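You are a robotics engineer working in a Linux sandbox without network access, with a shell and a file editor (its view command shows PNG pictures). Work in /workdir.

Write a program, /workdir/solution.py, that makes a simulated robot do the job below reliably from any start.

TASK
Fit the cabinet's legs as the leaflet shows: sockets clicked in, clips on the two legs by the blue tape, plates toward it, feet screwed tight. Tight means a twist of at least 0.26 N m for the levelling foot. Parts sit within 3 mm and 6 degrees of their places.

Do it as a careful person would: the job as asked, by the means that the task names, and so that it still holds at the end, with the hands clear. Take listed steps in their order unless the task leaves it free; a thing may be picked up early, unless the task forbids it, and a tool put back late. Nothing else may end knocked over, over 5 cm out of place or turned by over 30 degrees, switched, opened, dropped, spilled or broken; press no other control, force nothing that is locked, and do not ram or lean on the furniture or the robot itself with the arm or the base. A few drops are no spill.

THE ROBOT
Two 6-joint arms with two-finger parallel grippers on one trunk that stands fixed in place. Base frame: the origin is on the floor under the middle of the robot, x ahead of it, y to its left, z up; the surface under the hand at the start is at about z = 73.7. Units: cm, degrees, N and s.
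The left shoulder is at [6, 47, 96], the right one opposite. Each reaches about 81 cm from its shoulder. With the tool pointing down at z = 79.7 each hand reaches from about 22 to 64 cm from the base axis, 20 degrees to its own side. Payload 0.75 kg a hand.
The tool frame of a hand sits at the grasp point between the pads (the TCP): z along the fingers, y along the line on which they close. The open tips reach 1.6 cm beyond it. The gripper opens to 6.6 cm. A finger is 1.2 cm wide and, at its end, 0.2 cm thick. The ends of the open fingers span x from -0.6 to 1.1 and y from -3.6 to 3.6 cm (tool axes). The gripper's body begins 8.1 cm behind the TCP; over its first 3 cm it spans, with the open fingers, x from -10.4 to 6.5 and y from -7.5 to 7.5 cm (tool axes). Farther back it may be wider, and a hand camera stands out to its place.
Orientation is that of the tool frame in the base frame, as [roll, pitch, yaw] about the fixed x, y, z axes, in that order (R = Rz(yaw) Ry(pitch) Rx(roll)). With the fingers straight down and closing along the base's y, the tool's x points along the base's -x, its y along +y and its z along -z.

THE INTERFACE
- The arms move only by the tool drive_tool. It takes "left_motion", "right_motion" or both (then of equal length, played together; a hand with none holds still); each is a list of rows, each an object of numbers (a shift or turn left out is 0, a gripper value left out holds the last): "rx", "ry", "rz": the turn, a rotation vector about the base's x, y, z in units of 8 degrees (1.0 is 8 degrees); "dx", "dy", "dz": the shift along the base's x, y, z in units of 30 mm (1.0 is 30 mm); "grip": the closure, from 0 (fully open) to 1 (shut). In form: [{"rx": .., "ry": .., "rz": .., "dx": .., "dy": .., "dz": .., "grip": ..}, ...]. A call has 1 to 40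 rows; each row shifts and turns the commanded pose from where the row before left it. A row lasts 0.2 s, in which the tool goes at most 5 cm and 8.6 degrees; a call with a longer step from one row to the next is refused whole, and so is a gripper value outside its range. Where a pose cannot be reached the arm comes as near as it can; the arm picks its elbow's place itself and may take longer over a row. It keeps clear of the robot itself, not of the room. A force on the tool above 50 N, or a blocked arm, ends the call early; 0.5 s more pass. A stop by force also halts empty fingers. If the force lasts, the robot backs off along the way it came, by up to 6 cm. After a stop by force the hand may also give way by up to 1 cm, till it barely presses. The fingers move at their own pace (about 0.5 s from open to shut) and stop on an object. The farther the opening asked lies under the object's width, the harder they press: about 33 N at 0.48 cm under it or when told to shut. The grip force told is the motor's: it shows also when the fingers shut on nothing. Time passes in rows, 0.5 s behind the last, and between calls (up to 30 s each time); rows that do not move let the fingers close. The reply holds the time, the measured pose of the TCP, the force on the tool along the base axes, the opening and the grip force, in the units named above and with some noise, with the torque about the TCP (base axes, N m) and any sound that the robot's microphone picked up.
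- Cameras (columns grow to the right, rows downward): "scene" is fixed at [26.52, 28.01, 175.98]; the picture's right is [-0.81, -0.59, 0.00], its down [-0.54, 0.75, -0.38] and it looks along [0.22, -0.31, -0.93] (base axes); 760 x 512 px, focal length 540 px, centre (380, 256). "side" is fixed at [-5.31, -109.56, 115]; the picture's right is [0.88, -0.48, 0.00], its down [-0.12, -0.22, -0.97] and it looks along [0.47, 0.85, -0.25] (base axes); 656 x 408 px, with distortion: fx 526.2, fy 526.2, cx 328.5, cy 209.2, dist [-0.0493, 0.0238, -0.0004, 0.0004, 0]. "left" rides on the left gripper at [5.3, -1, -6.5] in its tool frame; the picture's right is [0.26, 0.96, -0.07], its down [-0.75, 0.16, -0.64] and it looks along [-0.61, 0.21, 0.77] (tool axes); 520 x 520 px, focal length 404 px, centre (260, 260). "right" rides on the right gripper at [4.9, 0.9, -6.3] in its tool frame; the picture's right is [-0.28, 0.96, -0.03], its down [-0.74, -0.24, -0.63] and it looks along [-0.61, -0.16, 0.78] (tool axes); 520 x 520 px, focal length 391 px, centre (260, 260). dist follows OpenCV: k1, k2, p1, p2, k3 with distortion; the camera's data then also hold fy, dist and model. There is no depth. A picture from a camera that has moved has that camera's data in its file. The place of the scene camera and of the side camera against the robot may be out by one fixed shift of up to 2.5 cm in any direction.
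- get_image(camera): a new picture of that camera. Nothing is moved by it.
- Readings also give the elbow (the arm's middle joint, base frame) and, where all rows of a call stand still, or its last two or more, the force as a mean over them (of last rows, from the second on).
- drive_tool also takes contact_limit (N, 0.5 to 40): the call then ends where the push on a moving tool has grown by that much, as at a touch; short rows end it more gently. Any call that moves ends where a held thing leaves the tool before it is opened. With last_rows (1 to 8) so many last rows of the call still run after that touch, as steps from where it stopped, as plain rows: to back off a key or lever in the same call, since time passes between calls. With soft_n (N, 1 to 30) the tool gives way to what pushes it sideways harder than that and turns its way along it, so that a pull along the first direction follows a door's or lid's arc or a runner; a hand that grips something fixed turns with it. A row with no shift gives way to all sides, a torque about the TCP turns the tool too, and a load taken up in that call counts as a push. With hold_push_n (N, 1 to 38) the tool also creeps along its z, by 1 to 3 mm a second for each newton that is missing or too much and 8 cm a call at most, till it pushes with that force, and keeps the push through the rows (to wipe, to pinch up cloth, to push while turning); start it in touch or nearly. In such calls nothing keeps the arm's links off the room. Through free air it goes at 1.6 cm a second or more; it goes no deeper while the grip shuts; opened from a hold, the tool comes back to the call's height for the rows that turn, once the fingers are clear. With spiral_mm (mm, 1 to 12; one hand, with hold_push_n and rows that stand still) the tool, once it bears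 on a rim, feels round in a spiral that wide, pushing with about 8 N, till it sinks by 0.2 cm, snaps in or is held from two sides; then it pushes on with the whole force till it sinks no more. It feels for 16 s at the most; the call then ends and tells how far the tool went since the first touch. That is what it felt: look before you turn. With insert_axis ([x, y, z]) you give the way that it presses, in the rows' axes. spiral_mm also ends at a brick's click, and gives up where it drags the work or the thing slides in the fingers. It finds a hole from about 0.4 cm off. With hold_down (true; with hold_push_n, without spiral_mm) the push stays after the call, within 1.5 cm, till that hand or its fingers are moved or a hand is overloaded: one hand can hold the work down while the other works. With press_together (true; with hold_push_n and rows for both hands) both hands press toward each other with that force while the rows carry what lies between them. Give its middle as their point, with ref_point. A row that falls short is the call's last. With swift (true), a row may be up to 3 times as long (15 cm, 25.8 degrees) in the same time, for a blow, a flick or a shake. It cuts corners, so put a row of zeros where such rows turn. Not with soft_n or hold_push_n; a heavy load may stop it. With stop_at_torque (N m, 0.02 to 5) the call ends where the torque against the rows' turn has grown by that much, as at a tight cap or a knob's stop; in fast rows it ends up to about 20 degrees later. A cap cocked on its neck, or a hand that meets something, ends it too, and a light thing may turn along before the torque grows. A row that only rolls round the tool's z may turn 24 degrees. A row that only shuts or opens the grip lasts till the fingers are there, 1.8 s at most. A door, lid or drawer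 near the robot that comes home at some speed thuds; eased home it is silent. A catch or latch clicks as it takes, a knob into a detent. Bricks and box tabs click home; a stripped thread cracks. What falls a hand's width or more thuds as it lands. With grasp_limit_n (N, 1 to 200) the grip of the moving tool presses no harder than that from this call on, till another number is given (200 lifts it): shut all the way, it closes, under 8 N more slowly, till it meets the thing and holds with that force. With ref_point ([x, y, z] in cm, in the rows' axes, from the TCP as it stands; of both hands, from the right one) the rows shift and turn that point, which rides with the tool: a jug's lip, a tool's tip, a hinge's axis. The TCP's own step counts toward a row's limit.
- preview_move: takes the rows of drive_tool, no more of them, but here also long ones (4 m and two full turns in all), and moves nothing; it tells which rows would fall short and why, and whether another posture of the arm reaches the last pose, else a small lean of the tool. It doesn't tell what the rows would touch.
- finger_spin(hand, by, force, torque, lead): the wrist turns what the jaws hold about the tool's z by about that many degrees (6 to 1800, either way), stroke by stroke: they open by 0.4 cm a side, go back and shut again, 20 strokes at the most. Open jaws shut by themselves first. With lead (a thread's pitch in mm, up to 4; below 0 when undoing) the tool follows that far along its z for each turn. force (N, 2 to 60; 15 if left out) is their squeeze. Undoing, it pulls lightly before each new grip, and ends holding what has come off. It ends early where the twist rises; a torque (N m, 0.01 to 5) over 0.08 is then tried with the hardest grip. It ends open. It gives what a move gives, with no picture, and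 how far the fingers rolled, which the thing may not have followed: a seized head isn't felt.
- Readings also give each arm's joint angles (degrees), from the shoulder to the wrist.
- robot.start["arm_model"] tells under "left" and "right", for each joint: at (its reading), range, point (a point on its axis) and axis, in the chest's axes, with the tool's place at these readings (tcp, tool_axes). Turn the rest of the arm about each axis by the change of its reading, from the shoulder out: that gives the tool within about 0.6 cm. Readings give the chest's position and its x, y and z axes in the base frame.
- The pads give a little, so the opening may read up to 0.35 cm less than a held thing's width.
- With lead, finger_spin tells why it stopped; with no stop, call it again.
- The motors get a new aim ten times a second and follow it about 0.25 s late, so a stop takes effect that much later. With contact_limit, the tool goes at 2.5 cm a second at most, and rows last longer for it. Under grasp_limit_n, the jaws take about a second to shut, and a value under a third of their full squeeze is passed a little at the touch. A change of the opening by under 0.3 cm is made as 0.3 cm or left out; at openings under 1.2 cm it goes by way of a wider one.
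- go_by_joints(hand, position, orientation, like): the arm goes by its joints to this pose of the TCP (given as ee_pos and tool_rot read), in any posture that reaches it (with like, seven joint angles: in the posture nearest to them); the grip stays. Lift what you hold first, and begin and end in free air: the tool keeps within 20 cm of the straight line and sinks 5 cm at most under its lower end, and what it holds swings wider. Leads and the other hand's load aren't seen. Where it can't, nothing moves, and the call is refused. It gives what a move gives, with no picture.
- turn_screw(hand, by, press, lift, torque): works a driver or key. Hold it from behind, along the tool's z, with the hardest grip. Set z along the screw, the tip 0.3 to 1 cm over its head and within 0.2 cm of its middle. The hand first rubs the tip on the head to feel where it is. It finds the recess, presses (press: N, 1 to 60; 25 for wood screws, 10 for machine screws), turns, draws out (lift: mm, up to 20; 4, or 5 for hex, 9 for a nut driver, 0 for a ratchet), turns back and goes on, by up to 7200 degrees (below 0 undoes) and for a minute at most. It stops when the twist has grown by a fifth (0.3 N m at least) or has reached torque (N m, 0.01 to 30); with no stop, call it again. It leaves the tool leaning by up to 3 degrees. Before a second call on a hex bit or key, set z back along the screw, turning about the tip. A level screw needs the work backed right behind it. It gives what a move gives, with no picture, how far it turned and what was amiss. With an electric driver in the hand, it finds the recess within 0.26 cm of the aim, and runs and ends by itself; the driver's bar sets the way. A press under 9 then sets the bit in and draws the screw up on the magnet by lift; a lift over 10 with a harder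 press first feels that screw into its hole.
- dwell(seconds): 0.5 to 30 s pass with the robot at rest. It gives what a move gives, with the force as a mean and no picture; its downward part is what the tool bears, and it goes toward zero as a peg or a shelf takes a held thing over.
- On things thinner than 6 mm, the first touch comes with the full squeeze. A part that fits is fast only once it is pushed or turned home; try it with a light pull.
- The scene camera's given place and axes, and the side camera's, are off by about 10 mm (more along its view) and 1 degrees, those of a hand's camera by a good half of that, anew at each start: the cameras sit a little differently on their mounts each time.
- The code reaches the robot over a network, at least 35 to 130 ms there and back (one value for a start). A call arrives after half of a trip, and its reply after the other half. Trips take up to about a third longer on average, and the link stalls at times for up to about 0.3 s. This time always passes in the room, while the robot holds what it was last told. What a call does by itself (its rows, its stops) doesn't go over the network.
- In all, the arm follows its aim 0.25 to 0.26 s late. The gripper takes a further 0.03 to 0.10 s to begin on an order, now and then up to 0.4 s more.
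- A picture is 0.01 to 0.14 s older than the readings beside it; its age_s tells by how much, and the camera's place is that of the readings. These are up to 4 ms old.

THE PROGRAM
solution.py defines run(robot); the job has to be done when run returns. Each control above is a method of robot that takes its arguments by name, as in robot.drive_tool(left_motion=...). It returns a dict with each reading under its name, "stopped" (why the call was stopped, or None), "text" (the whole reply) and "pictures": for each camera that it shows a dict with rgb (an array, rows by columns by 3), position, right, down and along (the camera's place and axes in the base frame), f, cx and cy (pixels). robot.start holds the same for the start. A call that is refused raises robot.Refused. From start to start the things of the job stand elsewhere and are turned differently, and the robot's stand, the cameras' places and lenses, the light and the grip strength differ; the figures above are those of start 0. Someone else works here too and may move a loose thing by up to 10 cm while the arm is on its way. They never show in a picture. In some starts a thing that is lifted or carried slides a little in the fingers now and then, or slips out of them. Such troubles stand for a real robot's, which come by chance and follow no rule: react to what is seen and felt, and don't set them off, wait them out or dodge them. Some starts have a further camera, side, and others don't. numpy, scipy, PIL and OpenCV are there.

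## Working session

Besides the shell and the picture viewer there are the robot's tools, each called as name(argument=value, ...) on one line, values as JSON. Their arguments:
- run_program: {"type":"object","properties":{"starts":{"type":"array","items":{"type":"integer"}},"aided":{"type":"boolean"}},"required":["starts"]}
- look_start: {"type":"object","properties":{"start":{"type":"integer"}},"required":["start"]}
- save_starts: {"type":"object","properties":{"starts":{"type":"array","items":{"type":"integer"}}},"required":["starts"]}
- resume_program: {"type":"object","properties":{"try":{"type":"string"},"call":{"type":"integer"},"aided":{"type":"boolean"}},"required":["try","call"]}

Start 0 reads:
t: 0.0
left_ee_pos: [28.05, 7.15, 105.88]
left_tool_rot: [178.9, -0.6, 179.8]
left_force: [-0.9, 0.1, 0.0]
left_torque: [-0.03, -0.01, -0.01]
left_finger_gap: 6.6
left_grasp_force: 0.1
left_joint angles: [61.0, 20.9, 0.0, 61.5, 0.0, 98.9, 60.8]
left_elbow: [13.9, 32.8, 121.9]
right_ee_pos: [46.68, -33.41, 97.84]
right_tool_rot: [-179.5, -1.2, -179.9]
right_force: [-0.7, 0.4, -0.9]
right_torque: [0.04, 0.04, 0.01]
right_finger_gap: 6.6
right_grasp_force: 0.0
right_joint angles: [18.5, 15.7, 0.0, 84.8, -0.1, 80.8, 18.4]
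right_elbow: [19.1, -42.61, 123.3]
chest position: [0.01, 0.0, 96.01]
chest axes: [[1.0, 0.0, 0.0], [0.0, 1.0, 0.0], [0.0, 0.0, 1.0]]
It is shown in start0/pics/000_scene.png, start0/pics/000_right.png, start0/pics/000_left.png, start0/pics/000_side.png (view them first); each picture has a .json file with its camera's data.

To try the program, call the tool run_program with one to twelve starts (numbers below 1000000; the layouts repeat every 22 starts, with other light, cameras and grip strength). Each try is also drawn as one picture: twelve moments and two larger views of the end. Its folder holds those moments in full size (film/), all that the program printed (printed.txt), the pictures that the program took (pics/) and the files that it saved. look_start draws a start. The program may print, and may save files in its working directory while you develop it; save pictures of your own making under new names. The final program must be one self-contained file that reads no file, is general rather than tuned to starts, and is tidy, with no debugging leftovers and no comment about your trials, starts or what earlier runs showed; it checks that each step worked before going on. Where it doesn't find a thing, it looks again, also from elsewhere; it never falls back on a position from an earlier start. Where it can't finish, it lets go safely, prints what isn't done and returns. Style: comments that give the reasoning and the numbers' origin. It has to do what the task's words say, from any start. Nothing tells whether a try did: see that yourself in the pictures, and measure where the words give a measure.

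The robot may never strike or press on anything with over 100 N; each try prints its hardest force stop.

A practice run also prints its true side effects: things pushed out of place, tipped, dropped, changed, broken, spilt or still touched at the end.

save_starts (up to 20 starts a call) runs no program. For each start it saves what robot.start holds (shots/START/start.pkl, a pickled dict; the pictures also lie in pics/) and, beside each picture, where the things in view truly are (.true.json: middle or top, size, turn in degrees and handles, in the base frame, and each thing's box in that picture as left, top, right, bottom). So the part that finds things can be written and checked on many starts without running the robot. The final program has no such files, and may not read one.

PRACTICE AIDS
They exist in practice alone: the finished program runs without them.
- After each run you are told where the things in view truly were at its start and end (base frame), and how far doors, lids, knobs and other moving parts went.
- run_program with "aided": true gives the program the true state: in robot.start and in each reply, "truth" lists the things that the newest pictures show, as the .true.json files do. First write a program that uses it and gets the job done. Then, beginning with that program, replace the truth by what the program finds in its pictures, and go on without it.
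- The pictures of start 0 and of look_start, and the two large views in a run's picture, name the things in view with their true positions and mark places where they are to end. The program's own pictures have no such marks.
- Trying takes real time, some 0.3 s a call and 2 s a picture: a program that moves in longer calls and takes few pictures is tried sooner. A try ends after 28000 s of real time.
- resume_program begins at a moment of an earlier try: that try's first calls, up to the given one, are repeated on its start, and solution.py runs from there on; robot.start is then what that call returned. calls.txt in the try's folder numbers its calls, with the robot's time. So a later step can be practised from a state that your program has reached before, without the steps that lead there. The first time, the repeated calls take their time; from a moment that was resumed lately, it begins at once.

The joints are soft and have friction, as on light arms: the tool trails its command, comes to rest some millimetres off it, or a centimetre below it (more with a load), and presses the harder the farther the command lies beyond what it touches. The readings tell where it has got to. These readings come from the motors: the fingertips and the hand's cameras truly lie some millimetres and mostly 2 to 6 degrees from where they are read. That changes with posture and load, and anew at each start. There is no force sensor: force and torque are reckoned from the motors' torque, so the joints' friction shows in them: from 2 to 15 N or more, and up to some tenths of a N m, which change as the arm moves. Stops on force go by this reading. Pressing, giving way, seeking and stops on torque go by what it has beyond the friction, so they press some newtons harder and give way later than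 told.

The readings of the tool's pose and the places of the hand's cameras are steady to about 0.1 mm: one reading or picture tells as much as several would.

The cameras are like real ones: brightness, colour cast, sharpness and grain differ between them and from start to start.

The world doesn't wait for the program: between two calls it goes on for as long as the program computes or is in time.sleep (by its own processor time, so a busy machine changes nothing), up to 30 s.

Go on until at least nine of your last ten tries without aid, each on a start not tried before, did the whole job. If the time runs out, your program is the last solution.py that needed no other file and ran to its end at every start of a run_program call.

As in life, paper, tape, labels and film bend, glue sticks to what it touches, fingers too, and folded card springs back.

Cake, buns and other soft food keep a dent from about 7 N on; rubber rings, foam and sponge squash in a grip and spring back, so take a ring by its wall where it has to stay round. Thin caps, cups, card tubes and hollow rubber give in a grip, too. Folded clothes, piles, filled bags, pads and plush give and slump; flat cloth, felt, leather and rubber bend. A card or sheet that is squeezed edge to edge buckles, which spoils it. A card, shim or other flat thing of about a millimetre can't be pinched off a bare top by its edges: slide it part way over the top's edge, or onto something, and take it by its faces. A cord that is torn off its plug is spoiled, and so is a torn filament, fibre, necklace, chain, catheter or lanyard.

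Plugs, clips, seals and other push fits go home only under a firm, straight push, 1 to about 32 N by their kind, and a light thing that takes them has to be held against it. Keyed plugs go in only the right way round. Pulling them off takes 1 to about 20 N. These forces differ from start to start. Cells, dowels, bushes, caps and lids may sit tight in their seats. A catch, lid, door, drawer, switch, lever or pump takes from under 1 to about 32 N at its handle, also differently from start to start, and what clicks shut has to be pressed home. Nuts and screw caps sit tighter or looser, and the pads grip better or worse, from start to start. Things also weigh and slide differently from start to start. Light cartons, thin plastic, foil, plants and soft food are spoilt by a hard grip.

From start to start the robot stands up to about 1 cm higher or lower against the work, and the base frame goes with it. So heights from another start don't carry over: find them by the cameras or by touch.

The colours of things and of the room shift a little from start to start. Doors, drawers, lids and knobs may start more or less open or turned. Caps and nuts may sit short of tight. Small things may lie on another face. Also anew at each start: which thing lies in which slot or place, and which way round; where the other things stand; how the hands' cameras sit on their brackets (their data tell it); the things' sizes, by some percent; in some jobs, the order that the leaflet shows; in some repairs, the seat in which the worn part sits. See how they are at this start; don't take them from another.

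```bash
cd /workdir; ls -laR . | head -50; for f in start0/pics/*.json; do echo $f; cat $f; echo; done; nproc; free -g; python3 -c "import cv2, numpy, scipy; print(cv2.__version__, numpy.__version__, scipy.__version__)"
```

```text
.:
total 16
drwxr-xr-x  4 agent agent 4096 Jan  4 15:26 .
drwxr-xr-x 22 root  root  4096 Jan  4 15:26 ..
drwxr-xr-x  2 agent agent 4096 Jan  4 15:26 pics
drwxr-xr-x  3 agent agent 4096 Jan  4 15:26 start0

./pics:
total 8
drwxr-xr-x 2 agent agent 4096 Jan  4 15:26 .
drwxr-xr-x 4 agent agent 4096 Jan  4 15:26 ..

./start0:
total 12
drwxr-xr-x 3 agent agent 4096 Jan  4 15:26 .
drwxr-xr-x 4 agent agent 4096 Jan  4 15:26 ..
drwxr-xr-x 2 agent agent 4096 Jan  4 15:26 pics

./start0/pics:
total 1676
drwxr-xr-x 2 agent agent   4096 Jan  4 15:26 .
drwxr-xr-x 3 agent agent   4096 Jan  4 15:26 ..
-rw-r--r-- 1 agent agent    193 Jan  1  1970 000_left.json
-rw-r--r-- 1 agent agent 342359 Jan  1  1970 000_left.png
-rw-r--r-- 1 agent agent    198 Jan  1  1970 000_right.json
-rw-r--r-- 1 agent agent 411225 Jan  1  1970 000_right.png
-rw-r--r-- 1 agent agent    196 Jan  1  1970 000_scene.json
-rw-r--r-- 1 agent agent 520741 Jan  1  1970 000_scene.png
-rw-r--r-- 1 agent agent    275 Jan  1  1970 000_side.json
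-rw-r--r-- 1 agent agent 409558 Jan  1  1970 000_side.png
start0/pics/000_left.json
{"position": [22.83, 6.0, 112.3], "right": [-0.2532, 0.9635, 0.0881], "down": [0.7585, 0.1412, 0.6362], "along": [0.6006, 0.2278, -0.7665], "f": 404.3, "cx": 260.0, "cy": 260.0, "age_s": 0.094}
start0/pics/000_right.json
{"position": [41.78, -32.38, 104.26], "right": [0.2812, 0.9595, 0.0154], "down": [0.7514, -0.2302, 0.6183], "along": [0.5968, -0.1623, -0.7858], "f": 390.8, "cx": 260.0, "cy": 260.0, "age_s": 0.117}
start0/pics/000_scene.json
{"position": [26.52, 28.01, 175.98], "right": [-0.8103, -0.586, 0.0], "down": [-0.5425, 0.7501, -0.3781], "along": [0.2216, -0.3064, -0.9258], "f": 540.1, "cx": 380.0, "cy": 256.0, "age_s": 0.111}
start0/pics/000_side.json
{"position": [-5.31, -109.56, 115.0], "right": [0.8757, -0.4828, 0.0], "down": [-0.1189, -0.2157, -0.9692], "along": [0.468, 0.8487, -0.2463], "f": 526.2, "cx": 328.5, "cy": 209.2, "fy": 526.2, "dist": [-0.0493, 0.0238, -0.0004, 0.0004, 0], "model": "radial", "age_s": 0.108}
2
               total        used        free      shared  buff/cache   available
Mem:               3           0           3           0           0           3
Swap:              0           0           0
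4.12.0 2.3.5 1.16.1
```

View /workdir/start0/pics/000_scene.png

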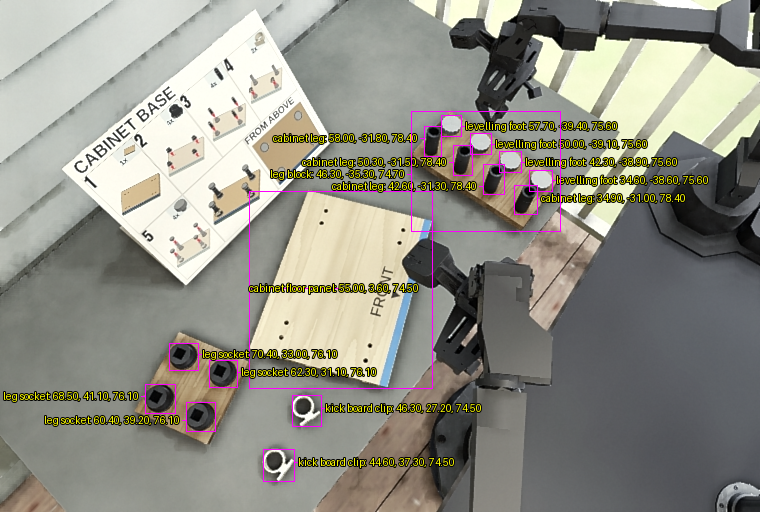

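View /workdir/start0/pics/000_right.png

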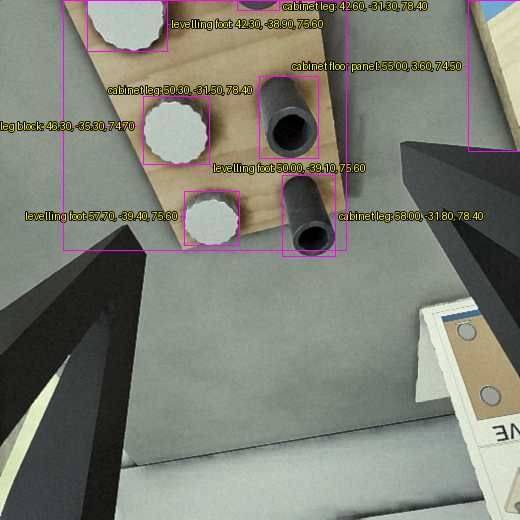

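View /workdir/start0/pics/000_left.png

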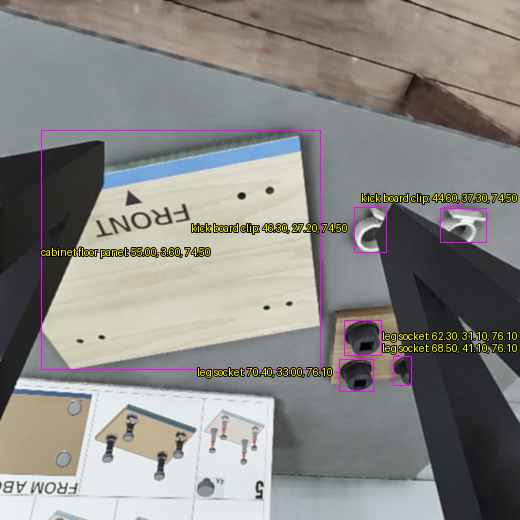

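View /workdir/start0/pics/000_side.png

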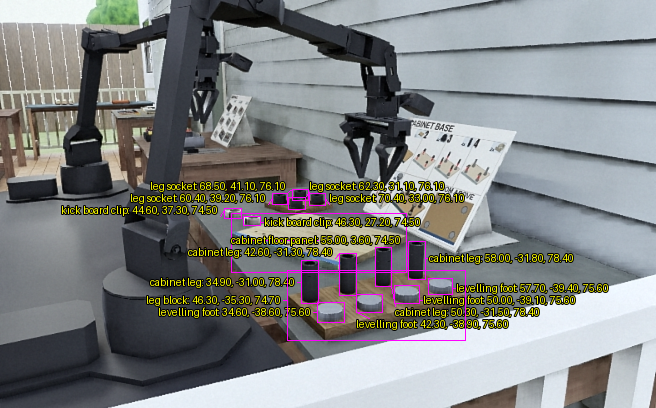

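save_starts(starts=[0,1,2,3,4,5,6,7,8,9,10,11,12,13,14,15,16,17,18,19])

```text
shots/0: start.pkl, pics/000_scene.true.json, pics/000_right.true.json, pics/000_left.true.json, pics/000_side.true.json
shots/1: start.pkl, pics/000_scene.true.json, pics/000_right.true.json, pics/000_left.true.json, pics/000_side.true.json
shots/2: start.pkl, pics/000_scene.true.json, pics/000_right.true.json, pics/000_left.true.json, pics/000_side.true.json
shots/3: start.pkl, pics/000_scene.true.json, pics/000_right.true.json, pics/000_left.true.json, pics/000_side.true.json
shots/4: start.pkl, pics/000_scene.true.json, pics/000_right.true.json, pics/000_left.true.json, pics/000_side.true.json
shots/5: start.pkl, pics/000_scene.true.json, pics/000_right.true.json, pics/000_left.true.json, pics/000_side.true.json
shots/6: start.pkl, pics/000_scene.true.json, pics/000_right.true.json, pics/000_left.true.json, pics/000_side.true.json
shots/7: start.pkl, pics/000_scene.true.json, pics/000_right.true.json, pics/000_left.true.json, pics/000_side.true.json
shots/8: start.pkl, pics/000_scene.true.json, pics/000_right.true.json, pics/000_left.true.json, pics/000_side.true.json
shots/9: start.pkl, pics/000_scene.true.json, pics/000_right.true.json, pics/000_left.true.json, pics/000_side.true.json
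shots/10: start.pkl, pics/000_scene.true.json, pics/000_right.true.json, pics/000_left.true.json, pics/000_side.true.json
shots/11: start.pkl, pics/000_scene.true.json, pics/000_right.true.json, pics/000_left.true.json, pics/000_side.true.json
shots/12: start.pkl, pics/000_scene.true.json, pics/000_right.true.json, pics/000_left.true.json, pics/000_side.true.json
shots/13: start.pkl, pics/000_scene.true.json, pics/000_right.true.json, pics/000_left.true.json, pics/000_side.true.json
shots/14: start.pkl, pics/000_scene.true.json, pics/000_right.true.json, pics/000_left.true.json, pics/000_side.true.json
shots/15: start.pkl, pics/000_scene.true.json, pics/000_right.true.json, pics/000_left.true.json, pics/000_side.true.json
shots/16: start.pkl, pics/000_scene.true.json, pics/000_right.true.json, pics/000_left.true.json, pics/000_side.true.json
shots/17: start.pkl, pics/000_scene.true.json, pics/000_right.true.json, pics/000_left.true.json, pics/000_side.true.json
shots/18: start.pkl, pics/000_scene.true.json, pics/000_right.true.json, pics/000_left.true.json, pics/000_side.true.json
shots/19: start.pkl, pics/000_scene.true.json, pics/000_right.true.json, pics/000_left.true.json, pics/000_side.true.json
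```

```bash
cd /workdir; ls -R shots/0; cat shots/0/pics/*scene.true.json
```

```text
shots/0:
pics
start.pkl

shots/0/pics:
000_left.json
000_left.png
000_left.true.json
000_right.json
000_right.png
000_right.true.json
000_scene.json
000_scene.png
000_scene.true.json
000_side.json
000_side.png
000_side.true.json
{"time_s": 0.0, "things": [{"name": "cabinet floor panel", "centre": [55.0, 3.6, 74.5], "size": [35.3, 26.9, 1.7], "yaw": -70.0, "tilt": 0, "foot_top_z": [73.7, 75.4], "box": [249, 191, 432, 388]}, {"name": "cabinet leg", "centre": [34.9, -31.0, 78.4], "size": [3.0, 3.0, 8.6], "yaw": 90.0, "tilt": 0, "foot_top_z": [74.1, 82.7], "box": [514, 185, 537, 214]}, {"name": "kick board clip", "centre": [44.6, 37.3, 74.5], "size": [4.1, 4.6, 1.7], "yaw": -89.0, "tilt": 0, "foot_top_z": [73.7, 75.4], "box": [263, 449, 294, 481]}, {"name": "cabinet leg", "centre": [42.6, -31.3, 78.4], "size": [3.0, 3.0, 8.6], "yaw": 88.0, "tilt": 0, "foot_top_z": [74.1, 82.7], "box": [483, 164, 504, 194]}, {"name": "kick board clip", "centre": [46.3, 27.2, 74.5], "size": [4.1, 4.6, 1.7], "yaw": -111.0, "tilt": 0, "foot_top_z": [73.7, 75.4], "box": [292, 395, 321, 426]}, {"name": "cabinet leg", "centre": [50.3, -31.5, 78.4], "size": [3.0, 3.0, 8.6], "yaw": 88.0, "tilt": 0, "foot_top_z": [74.1, 82.7], "box": [453, 145, 472, 175]}, {"name": "cabinet leg", "centre": [58.0, -31.8, 78.4], "size": [3.0, 3.0, 8.6], "yaw": 88.0, "tilt": 0, "foot_top_z": [74.1, 82.7], "box": [424, 126, 441, 156]}, {"name": "leg socket", "centre": [60.4, 39.2, 76.1], "size": [5.0, 5.0, 3.6], "yaw": -77.0, "tilt": 0, "foot_top_z": [74.2, 77.9], "box": [186, 402, 215, 431]}, {"name": "levelling foot", "centre": [34.6, -38.6, 75.6], "size": [4.5, 4.5, 3.2], "yaw": -67.0, "tilt": 0, "foot_top_z": [74.1, 77.2], "box": [529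, 170, 552, 191]}, {"name": "leg socket", "centre": [62.3, 31.1, 76.1], "size": [5.0, 5.0, 3.6], "yaw": -77.0, "tilt": 0, "foot_top_z": [74.2, 77.9], "box": [209, 360, 237, 387]}, {"name": "levelling foot", "centre": [42.3, -38.9, 75.6], "size": [4.5, 4.5, 3.2], "yaw": -47.0, "tilt": 0, "foot_top_z": [74.1, 77.2], "box": [499, 151, 521, 172]}, {"name": "leg socket", "centre": [68.5, 41.1, 76.1], "size": [5.0, 5.0, 3.6], "yaw": -77.0, "tilt": 0, "foot_top_z": [74.2, 77.9], "box": [145, 384, 175, 413]}, {"name": "levelling foot", "centre": [50.0, -39.1, 75.6], "size": [4.5, 4.5, 3.2], "yaw": -81.0, "tilt": 0, "foot_top_z": [74.1, 77.2], "box": [470, 133, 491, 154]}, {"name": "leg socket", "centre": [70.4, 33.0, 76.1], "size": [5.0, 5.0, 3.6], "yaw": -77.0, "tilt": 0, "foot_top_z": [74.2, 77.9], "box": [169, 343, 198, 370]}, {"name": "levelling foot", "centre": [57.7, -39.4, 75.6], "size": [4.5, 4.5, 3.2], "yaw": 53.0, "tilt": 0, "foot_top_z": [74.1, 77.2], "box": [441, 115, 461, 136]}, {"name": "leg block", "centre": [46.3, -35.3, 74.7], "size": [14.8, 28.8, 2.0], "yaw": -92.0, "tilt": 0, "foot_top_z": [73.7, 75.7], "box": [411, 111, 560, 231]}]}
```

save_starts(starts=[20,21,22,23,24,25])

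```text
shots/20: start.pkl, pics/000_scene.true.json, pics/000_right.true.json, pics/000_left.true.json, pics/000_side.true.json
shots/21: start.pkl, pics/000_scene.true.json, pics/000_right.true.json, pics/000_left.true.json, pics/000_side.true.json
shots/22: start.pkl, pics/000_scene.true.json, pics/000_right.true.json, pics/000_left.true.json, pics/000_side.true.json
shots/23: start.pkl, pics/000_scene.true.json, pics/000_right.true.json, pics/000_left.true.json, pics/000_side.true.json
shots/24: start.pkl, pics/000_scene.true.json, pics/000_right.true.json, pics/000_left.true.json, pics/000_side.true.json
shots/25: start.pkl, pics/000_scene.true.json, pics/000_right.true.json, pics/000_left.true.json, pics/000_side.true.json
```

```bash
cd /workdir; mkdir -p v; cat > mont.py <<'E'
import sys, cv2, numpy as np
def mont(files, out, cols=3, scale=1.0, labels=True):
    ims=[]
    for f in files:
        im=cv2.imread(f) if isinstance(f,str) else f
        im=cv2.resize(im,None,fx=scale,fy=scale,interpolation=cv2.INTER_AREA if scale<1 else cv2.INTER_CUBIC)
        if labels and isinstance(f,str): cv2.putText(im,'/'.join(f.split('/')[-3:]),(3,14),0,0.45,(0,0,255),1)
        ims.append(im)
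    h=max(i.shape[0] for i in ims); w=max(i.shape[1] for i in ims)
    rows=(len(ims)+cols-1)//cols
    M=np.zeros((rows*h,cols*w,3),np.uint8)
    for k,i in enumerate(ims): M[(k//cols)*h:(k//cols)*h+i.shape[0],(k%cols)*w:(k%cols)*w+i.shape[1]]=i
    cv2.imwrite(out,M)
if __name__=='__main__':
    mont(sys.argv[4:],sys.argv[1],int(sys.argv[2]),float(sys.argv[3]))
E
python3 mont.py v/a.png 3 0.8 $(for i in 0 1 2 3 4 5 6 7 8 9 10 11; do echo shots/$i/pics/000_scene.png; done)
python3 - <<'E'
import pickle
d=pickle.load(open('shots/0/start.pkl','rb'))
for k,v in d.items():
    if k!='pictures': print(k,':',v)
print({k:list(v.keys()) for k,v in d['pictures'].items()})
E
```

```text
stopped : None
text : t: 0.0
left_ee_pos: [28.05, 7.15, 105.88]
left_tool_rot: [178.9, -0.6, 179.8]
left_force: [-0.9, 0.1, 0.0]
left_torque: [-0.03, -0.01, -0.01]
left_finger_gap: 6.6
left_grasp_force: 0.1
left_joint angles: [61.0, 20.9, 0.0, 61.5, 0.0, 98.9, 60.8]
left_elbow: [13.9, 32.8, 121.9]
right_ee_pos: [46.68, -33.41, 97.84]
right_tool_rot: [-179.5, -1.2, -179.9]
right_force: [-0.7, 0.4, -0.9]
right_torque: [0.04, 0.04, 0.01]
right_finger_gap: 6.6
right_grasp_force: 0.0
right_joint angles: [18.5, 15.7, 0.0, 84.8, -0.1, 80.8, 18.4]
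right_elbow: [19.1, -42.61, 123.3]
chest position: [0.01, 0.0, 96.01]
chest axes: [[1.0, 0.0, 0.0], [0.0, 1.0, 0.0], [0.0, 0.0, 1.0]]
t : 0.0
left_ee_pos : [28.05, 7.15, 105.88]
left_tool_rot : [178.9, -0.6, 179.8]
left_force : [-0.9, 0.1, 0.0]
left_torque : [-0.03, -0.01, -0.01]
left_finger_gap : 6.6
left_grasp_force : 0.1
left_joint angles : [61.0, 20.9, 0.0, 61.5, 0.0, 98.9, 60.8]
left_elbow : [13.9, 32.8, 121.9]
right_ee_pos : [46.68, -33.41, 97.84]
right_tool_rot : [-179.5, -1.2, -179.9]
right_force : [-0.7, 0.4, -0.9]
right_torque : [0.04, 0.04, 0.01]
right_finger_gap : 6.6
right_grasp_force : 0.0
right_joint angles : [18.5, 15.7, 0.0, 84.8, -0.1, 80.8, 18.4]
right_elbow : [19.1, -42.61, 123.3]
chest position : [0.01, 0.0, 96.01]
chest axes : [[1.0, 0.0, 0.0], [0.0, 1.0, 0.0], [0.0, 0.0, 1.0]]
arm_model : {'left': {'at': [61.04, 20.89, 0.0, 61.54, 0.0, 98.87, 60.78], 'range': [[-175.0, 175.0], [-104.0, 70.0], [0.0, 0.0], [2.0, 178.0], [-175.0, 175.0], [-105.0, 126.0], [-175.0, 175.0]], 'point': [[6.0, 47.0, -4.8], [6.0, 47.0, 0.0], [6.0, 47.0, 0.0], [13.87, 32.77, 25.91], [23.47, 15.43, 28.54], [28.27, 6.76, 29.86], [28.16, 6.96, 19.39]], 'axis': [[0.0, 0.0, -1.0], [0.8749, 0.4843, 0.0], [0.0, 0.0, 0.0], [0.8749, 0.4843, 0.0], [-0.48, 0.8673, -0.1318], [0.8749, 0.4843, -0.0001], [0.011, -0.0198, 0.9997]], 'slides': [False, False, False, False, False, False, False], 'tcp': [28.06, 7.15, 9.89], 'tool_axes': [[-0.9999, 0.0036, 0.0103], [0.0038, 0.9998, 0.0197], [-0.0102, 0.0198, -0.9998]]}, 'right': {'at': [18.53, 15.68, 0.0, 84.82, -0.08, 80.8, 18.36], 'range': [[-175.0, 175.0], [-104.0, 70.0], [0.0, 0.0], [2.0, 178.0], [-175.0, 175.0], [-105.0, 126.0], [-175.0, 175.0]], 'point': [[6.0, -47.0, -4.81], [6.0, -47.0, 0.0], [6.0, -47.0, 0.0], [19.12, -42.6, 27.28], [37.77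, -36.35, 23.63], [47.09, -33.23, 21.81], [46.87, -33.32, 11.34]], 'axis': [[0.0, 0.0, 1.0], [-0.3178, 0.9482, 0.0], [0.0, 0.0, 0.0], [-0.3178, 0.9482, 0.0], [0.9323, 0.3125, -0.1822], [-0.318, 0.9481, -0.0013], [-0.021, -0.0084, -0.9997]], 'slides': [False, False, False, False, False, False, False], 'tcp': [46.68, -33.4, 1.84], 'tool_axes': [[-0.9998, -0.0024, 0.0203], [-0.0025, 1.0, -0.0084], [-0.0202, -0.0084, -0.9998]]}}
{'scene': ['position', 'right', 'down', 'along', 'f', 'cx', 'cy', 'age_s', 'rgb'], 'right': ['position', 'right', 'down', 'along', 'f', 'cx', 'cy', 'age_s', 'rgb'], 'left': ['position', 'right', 'down', 'along', 'f', 'cx', 'cy', 'age_s', 'rgb'], 'side': ['position', 'right', 'down', 'along', 'f', 'cx', 'cy', 'fy', 'dist', 'model', 'age_s', 'rgb']}
```

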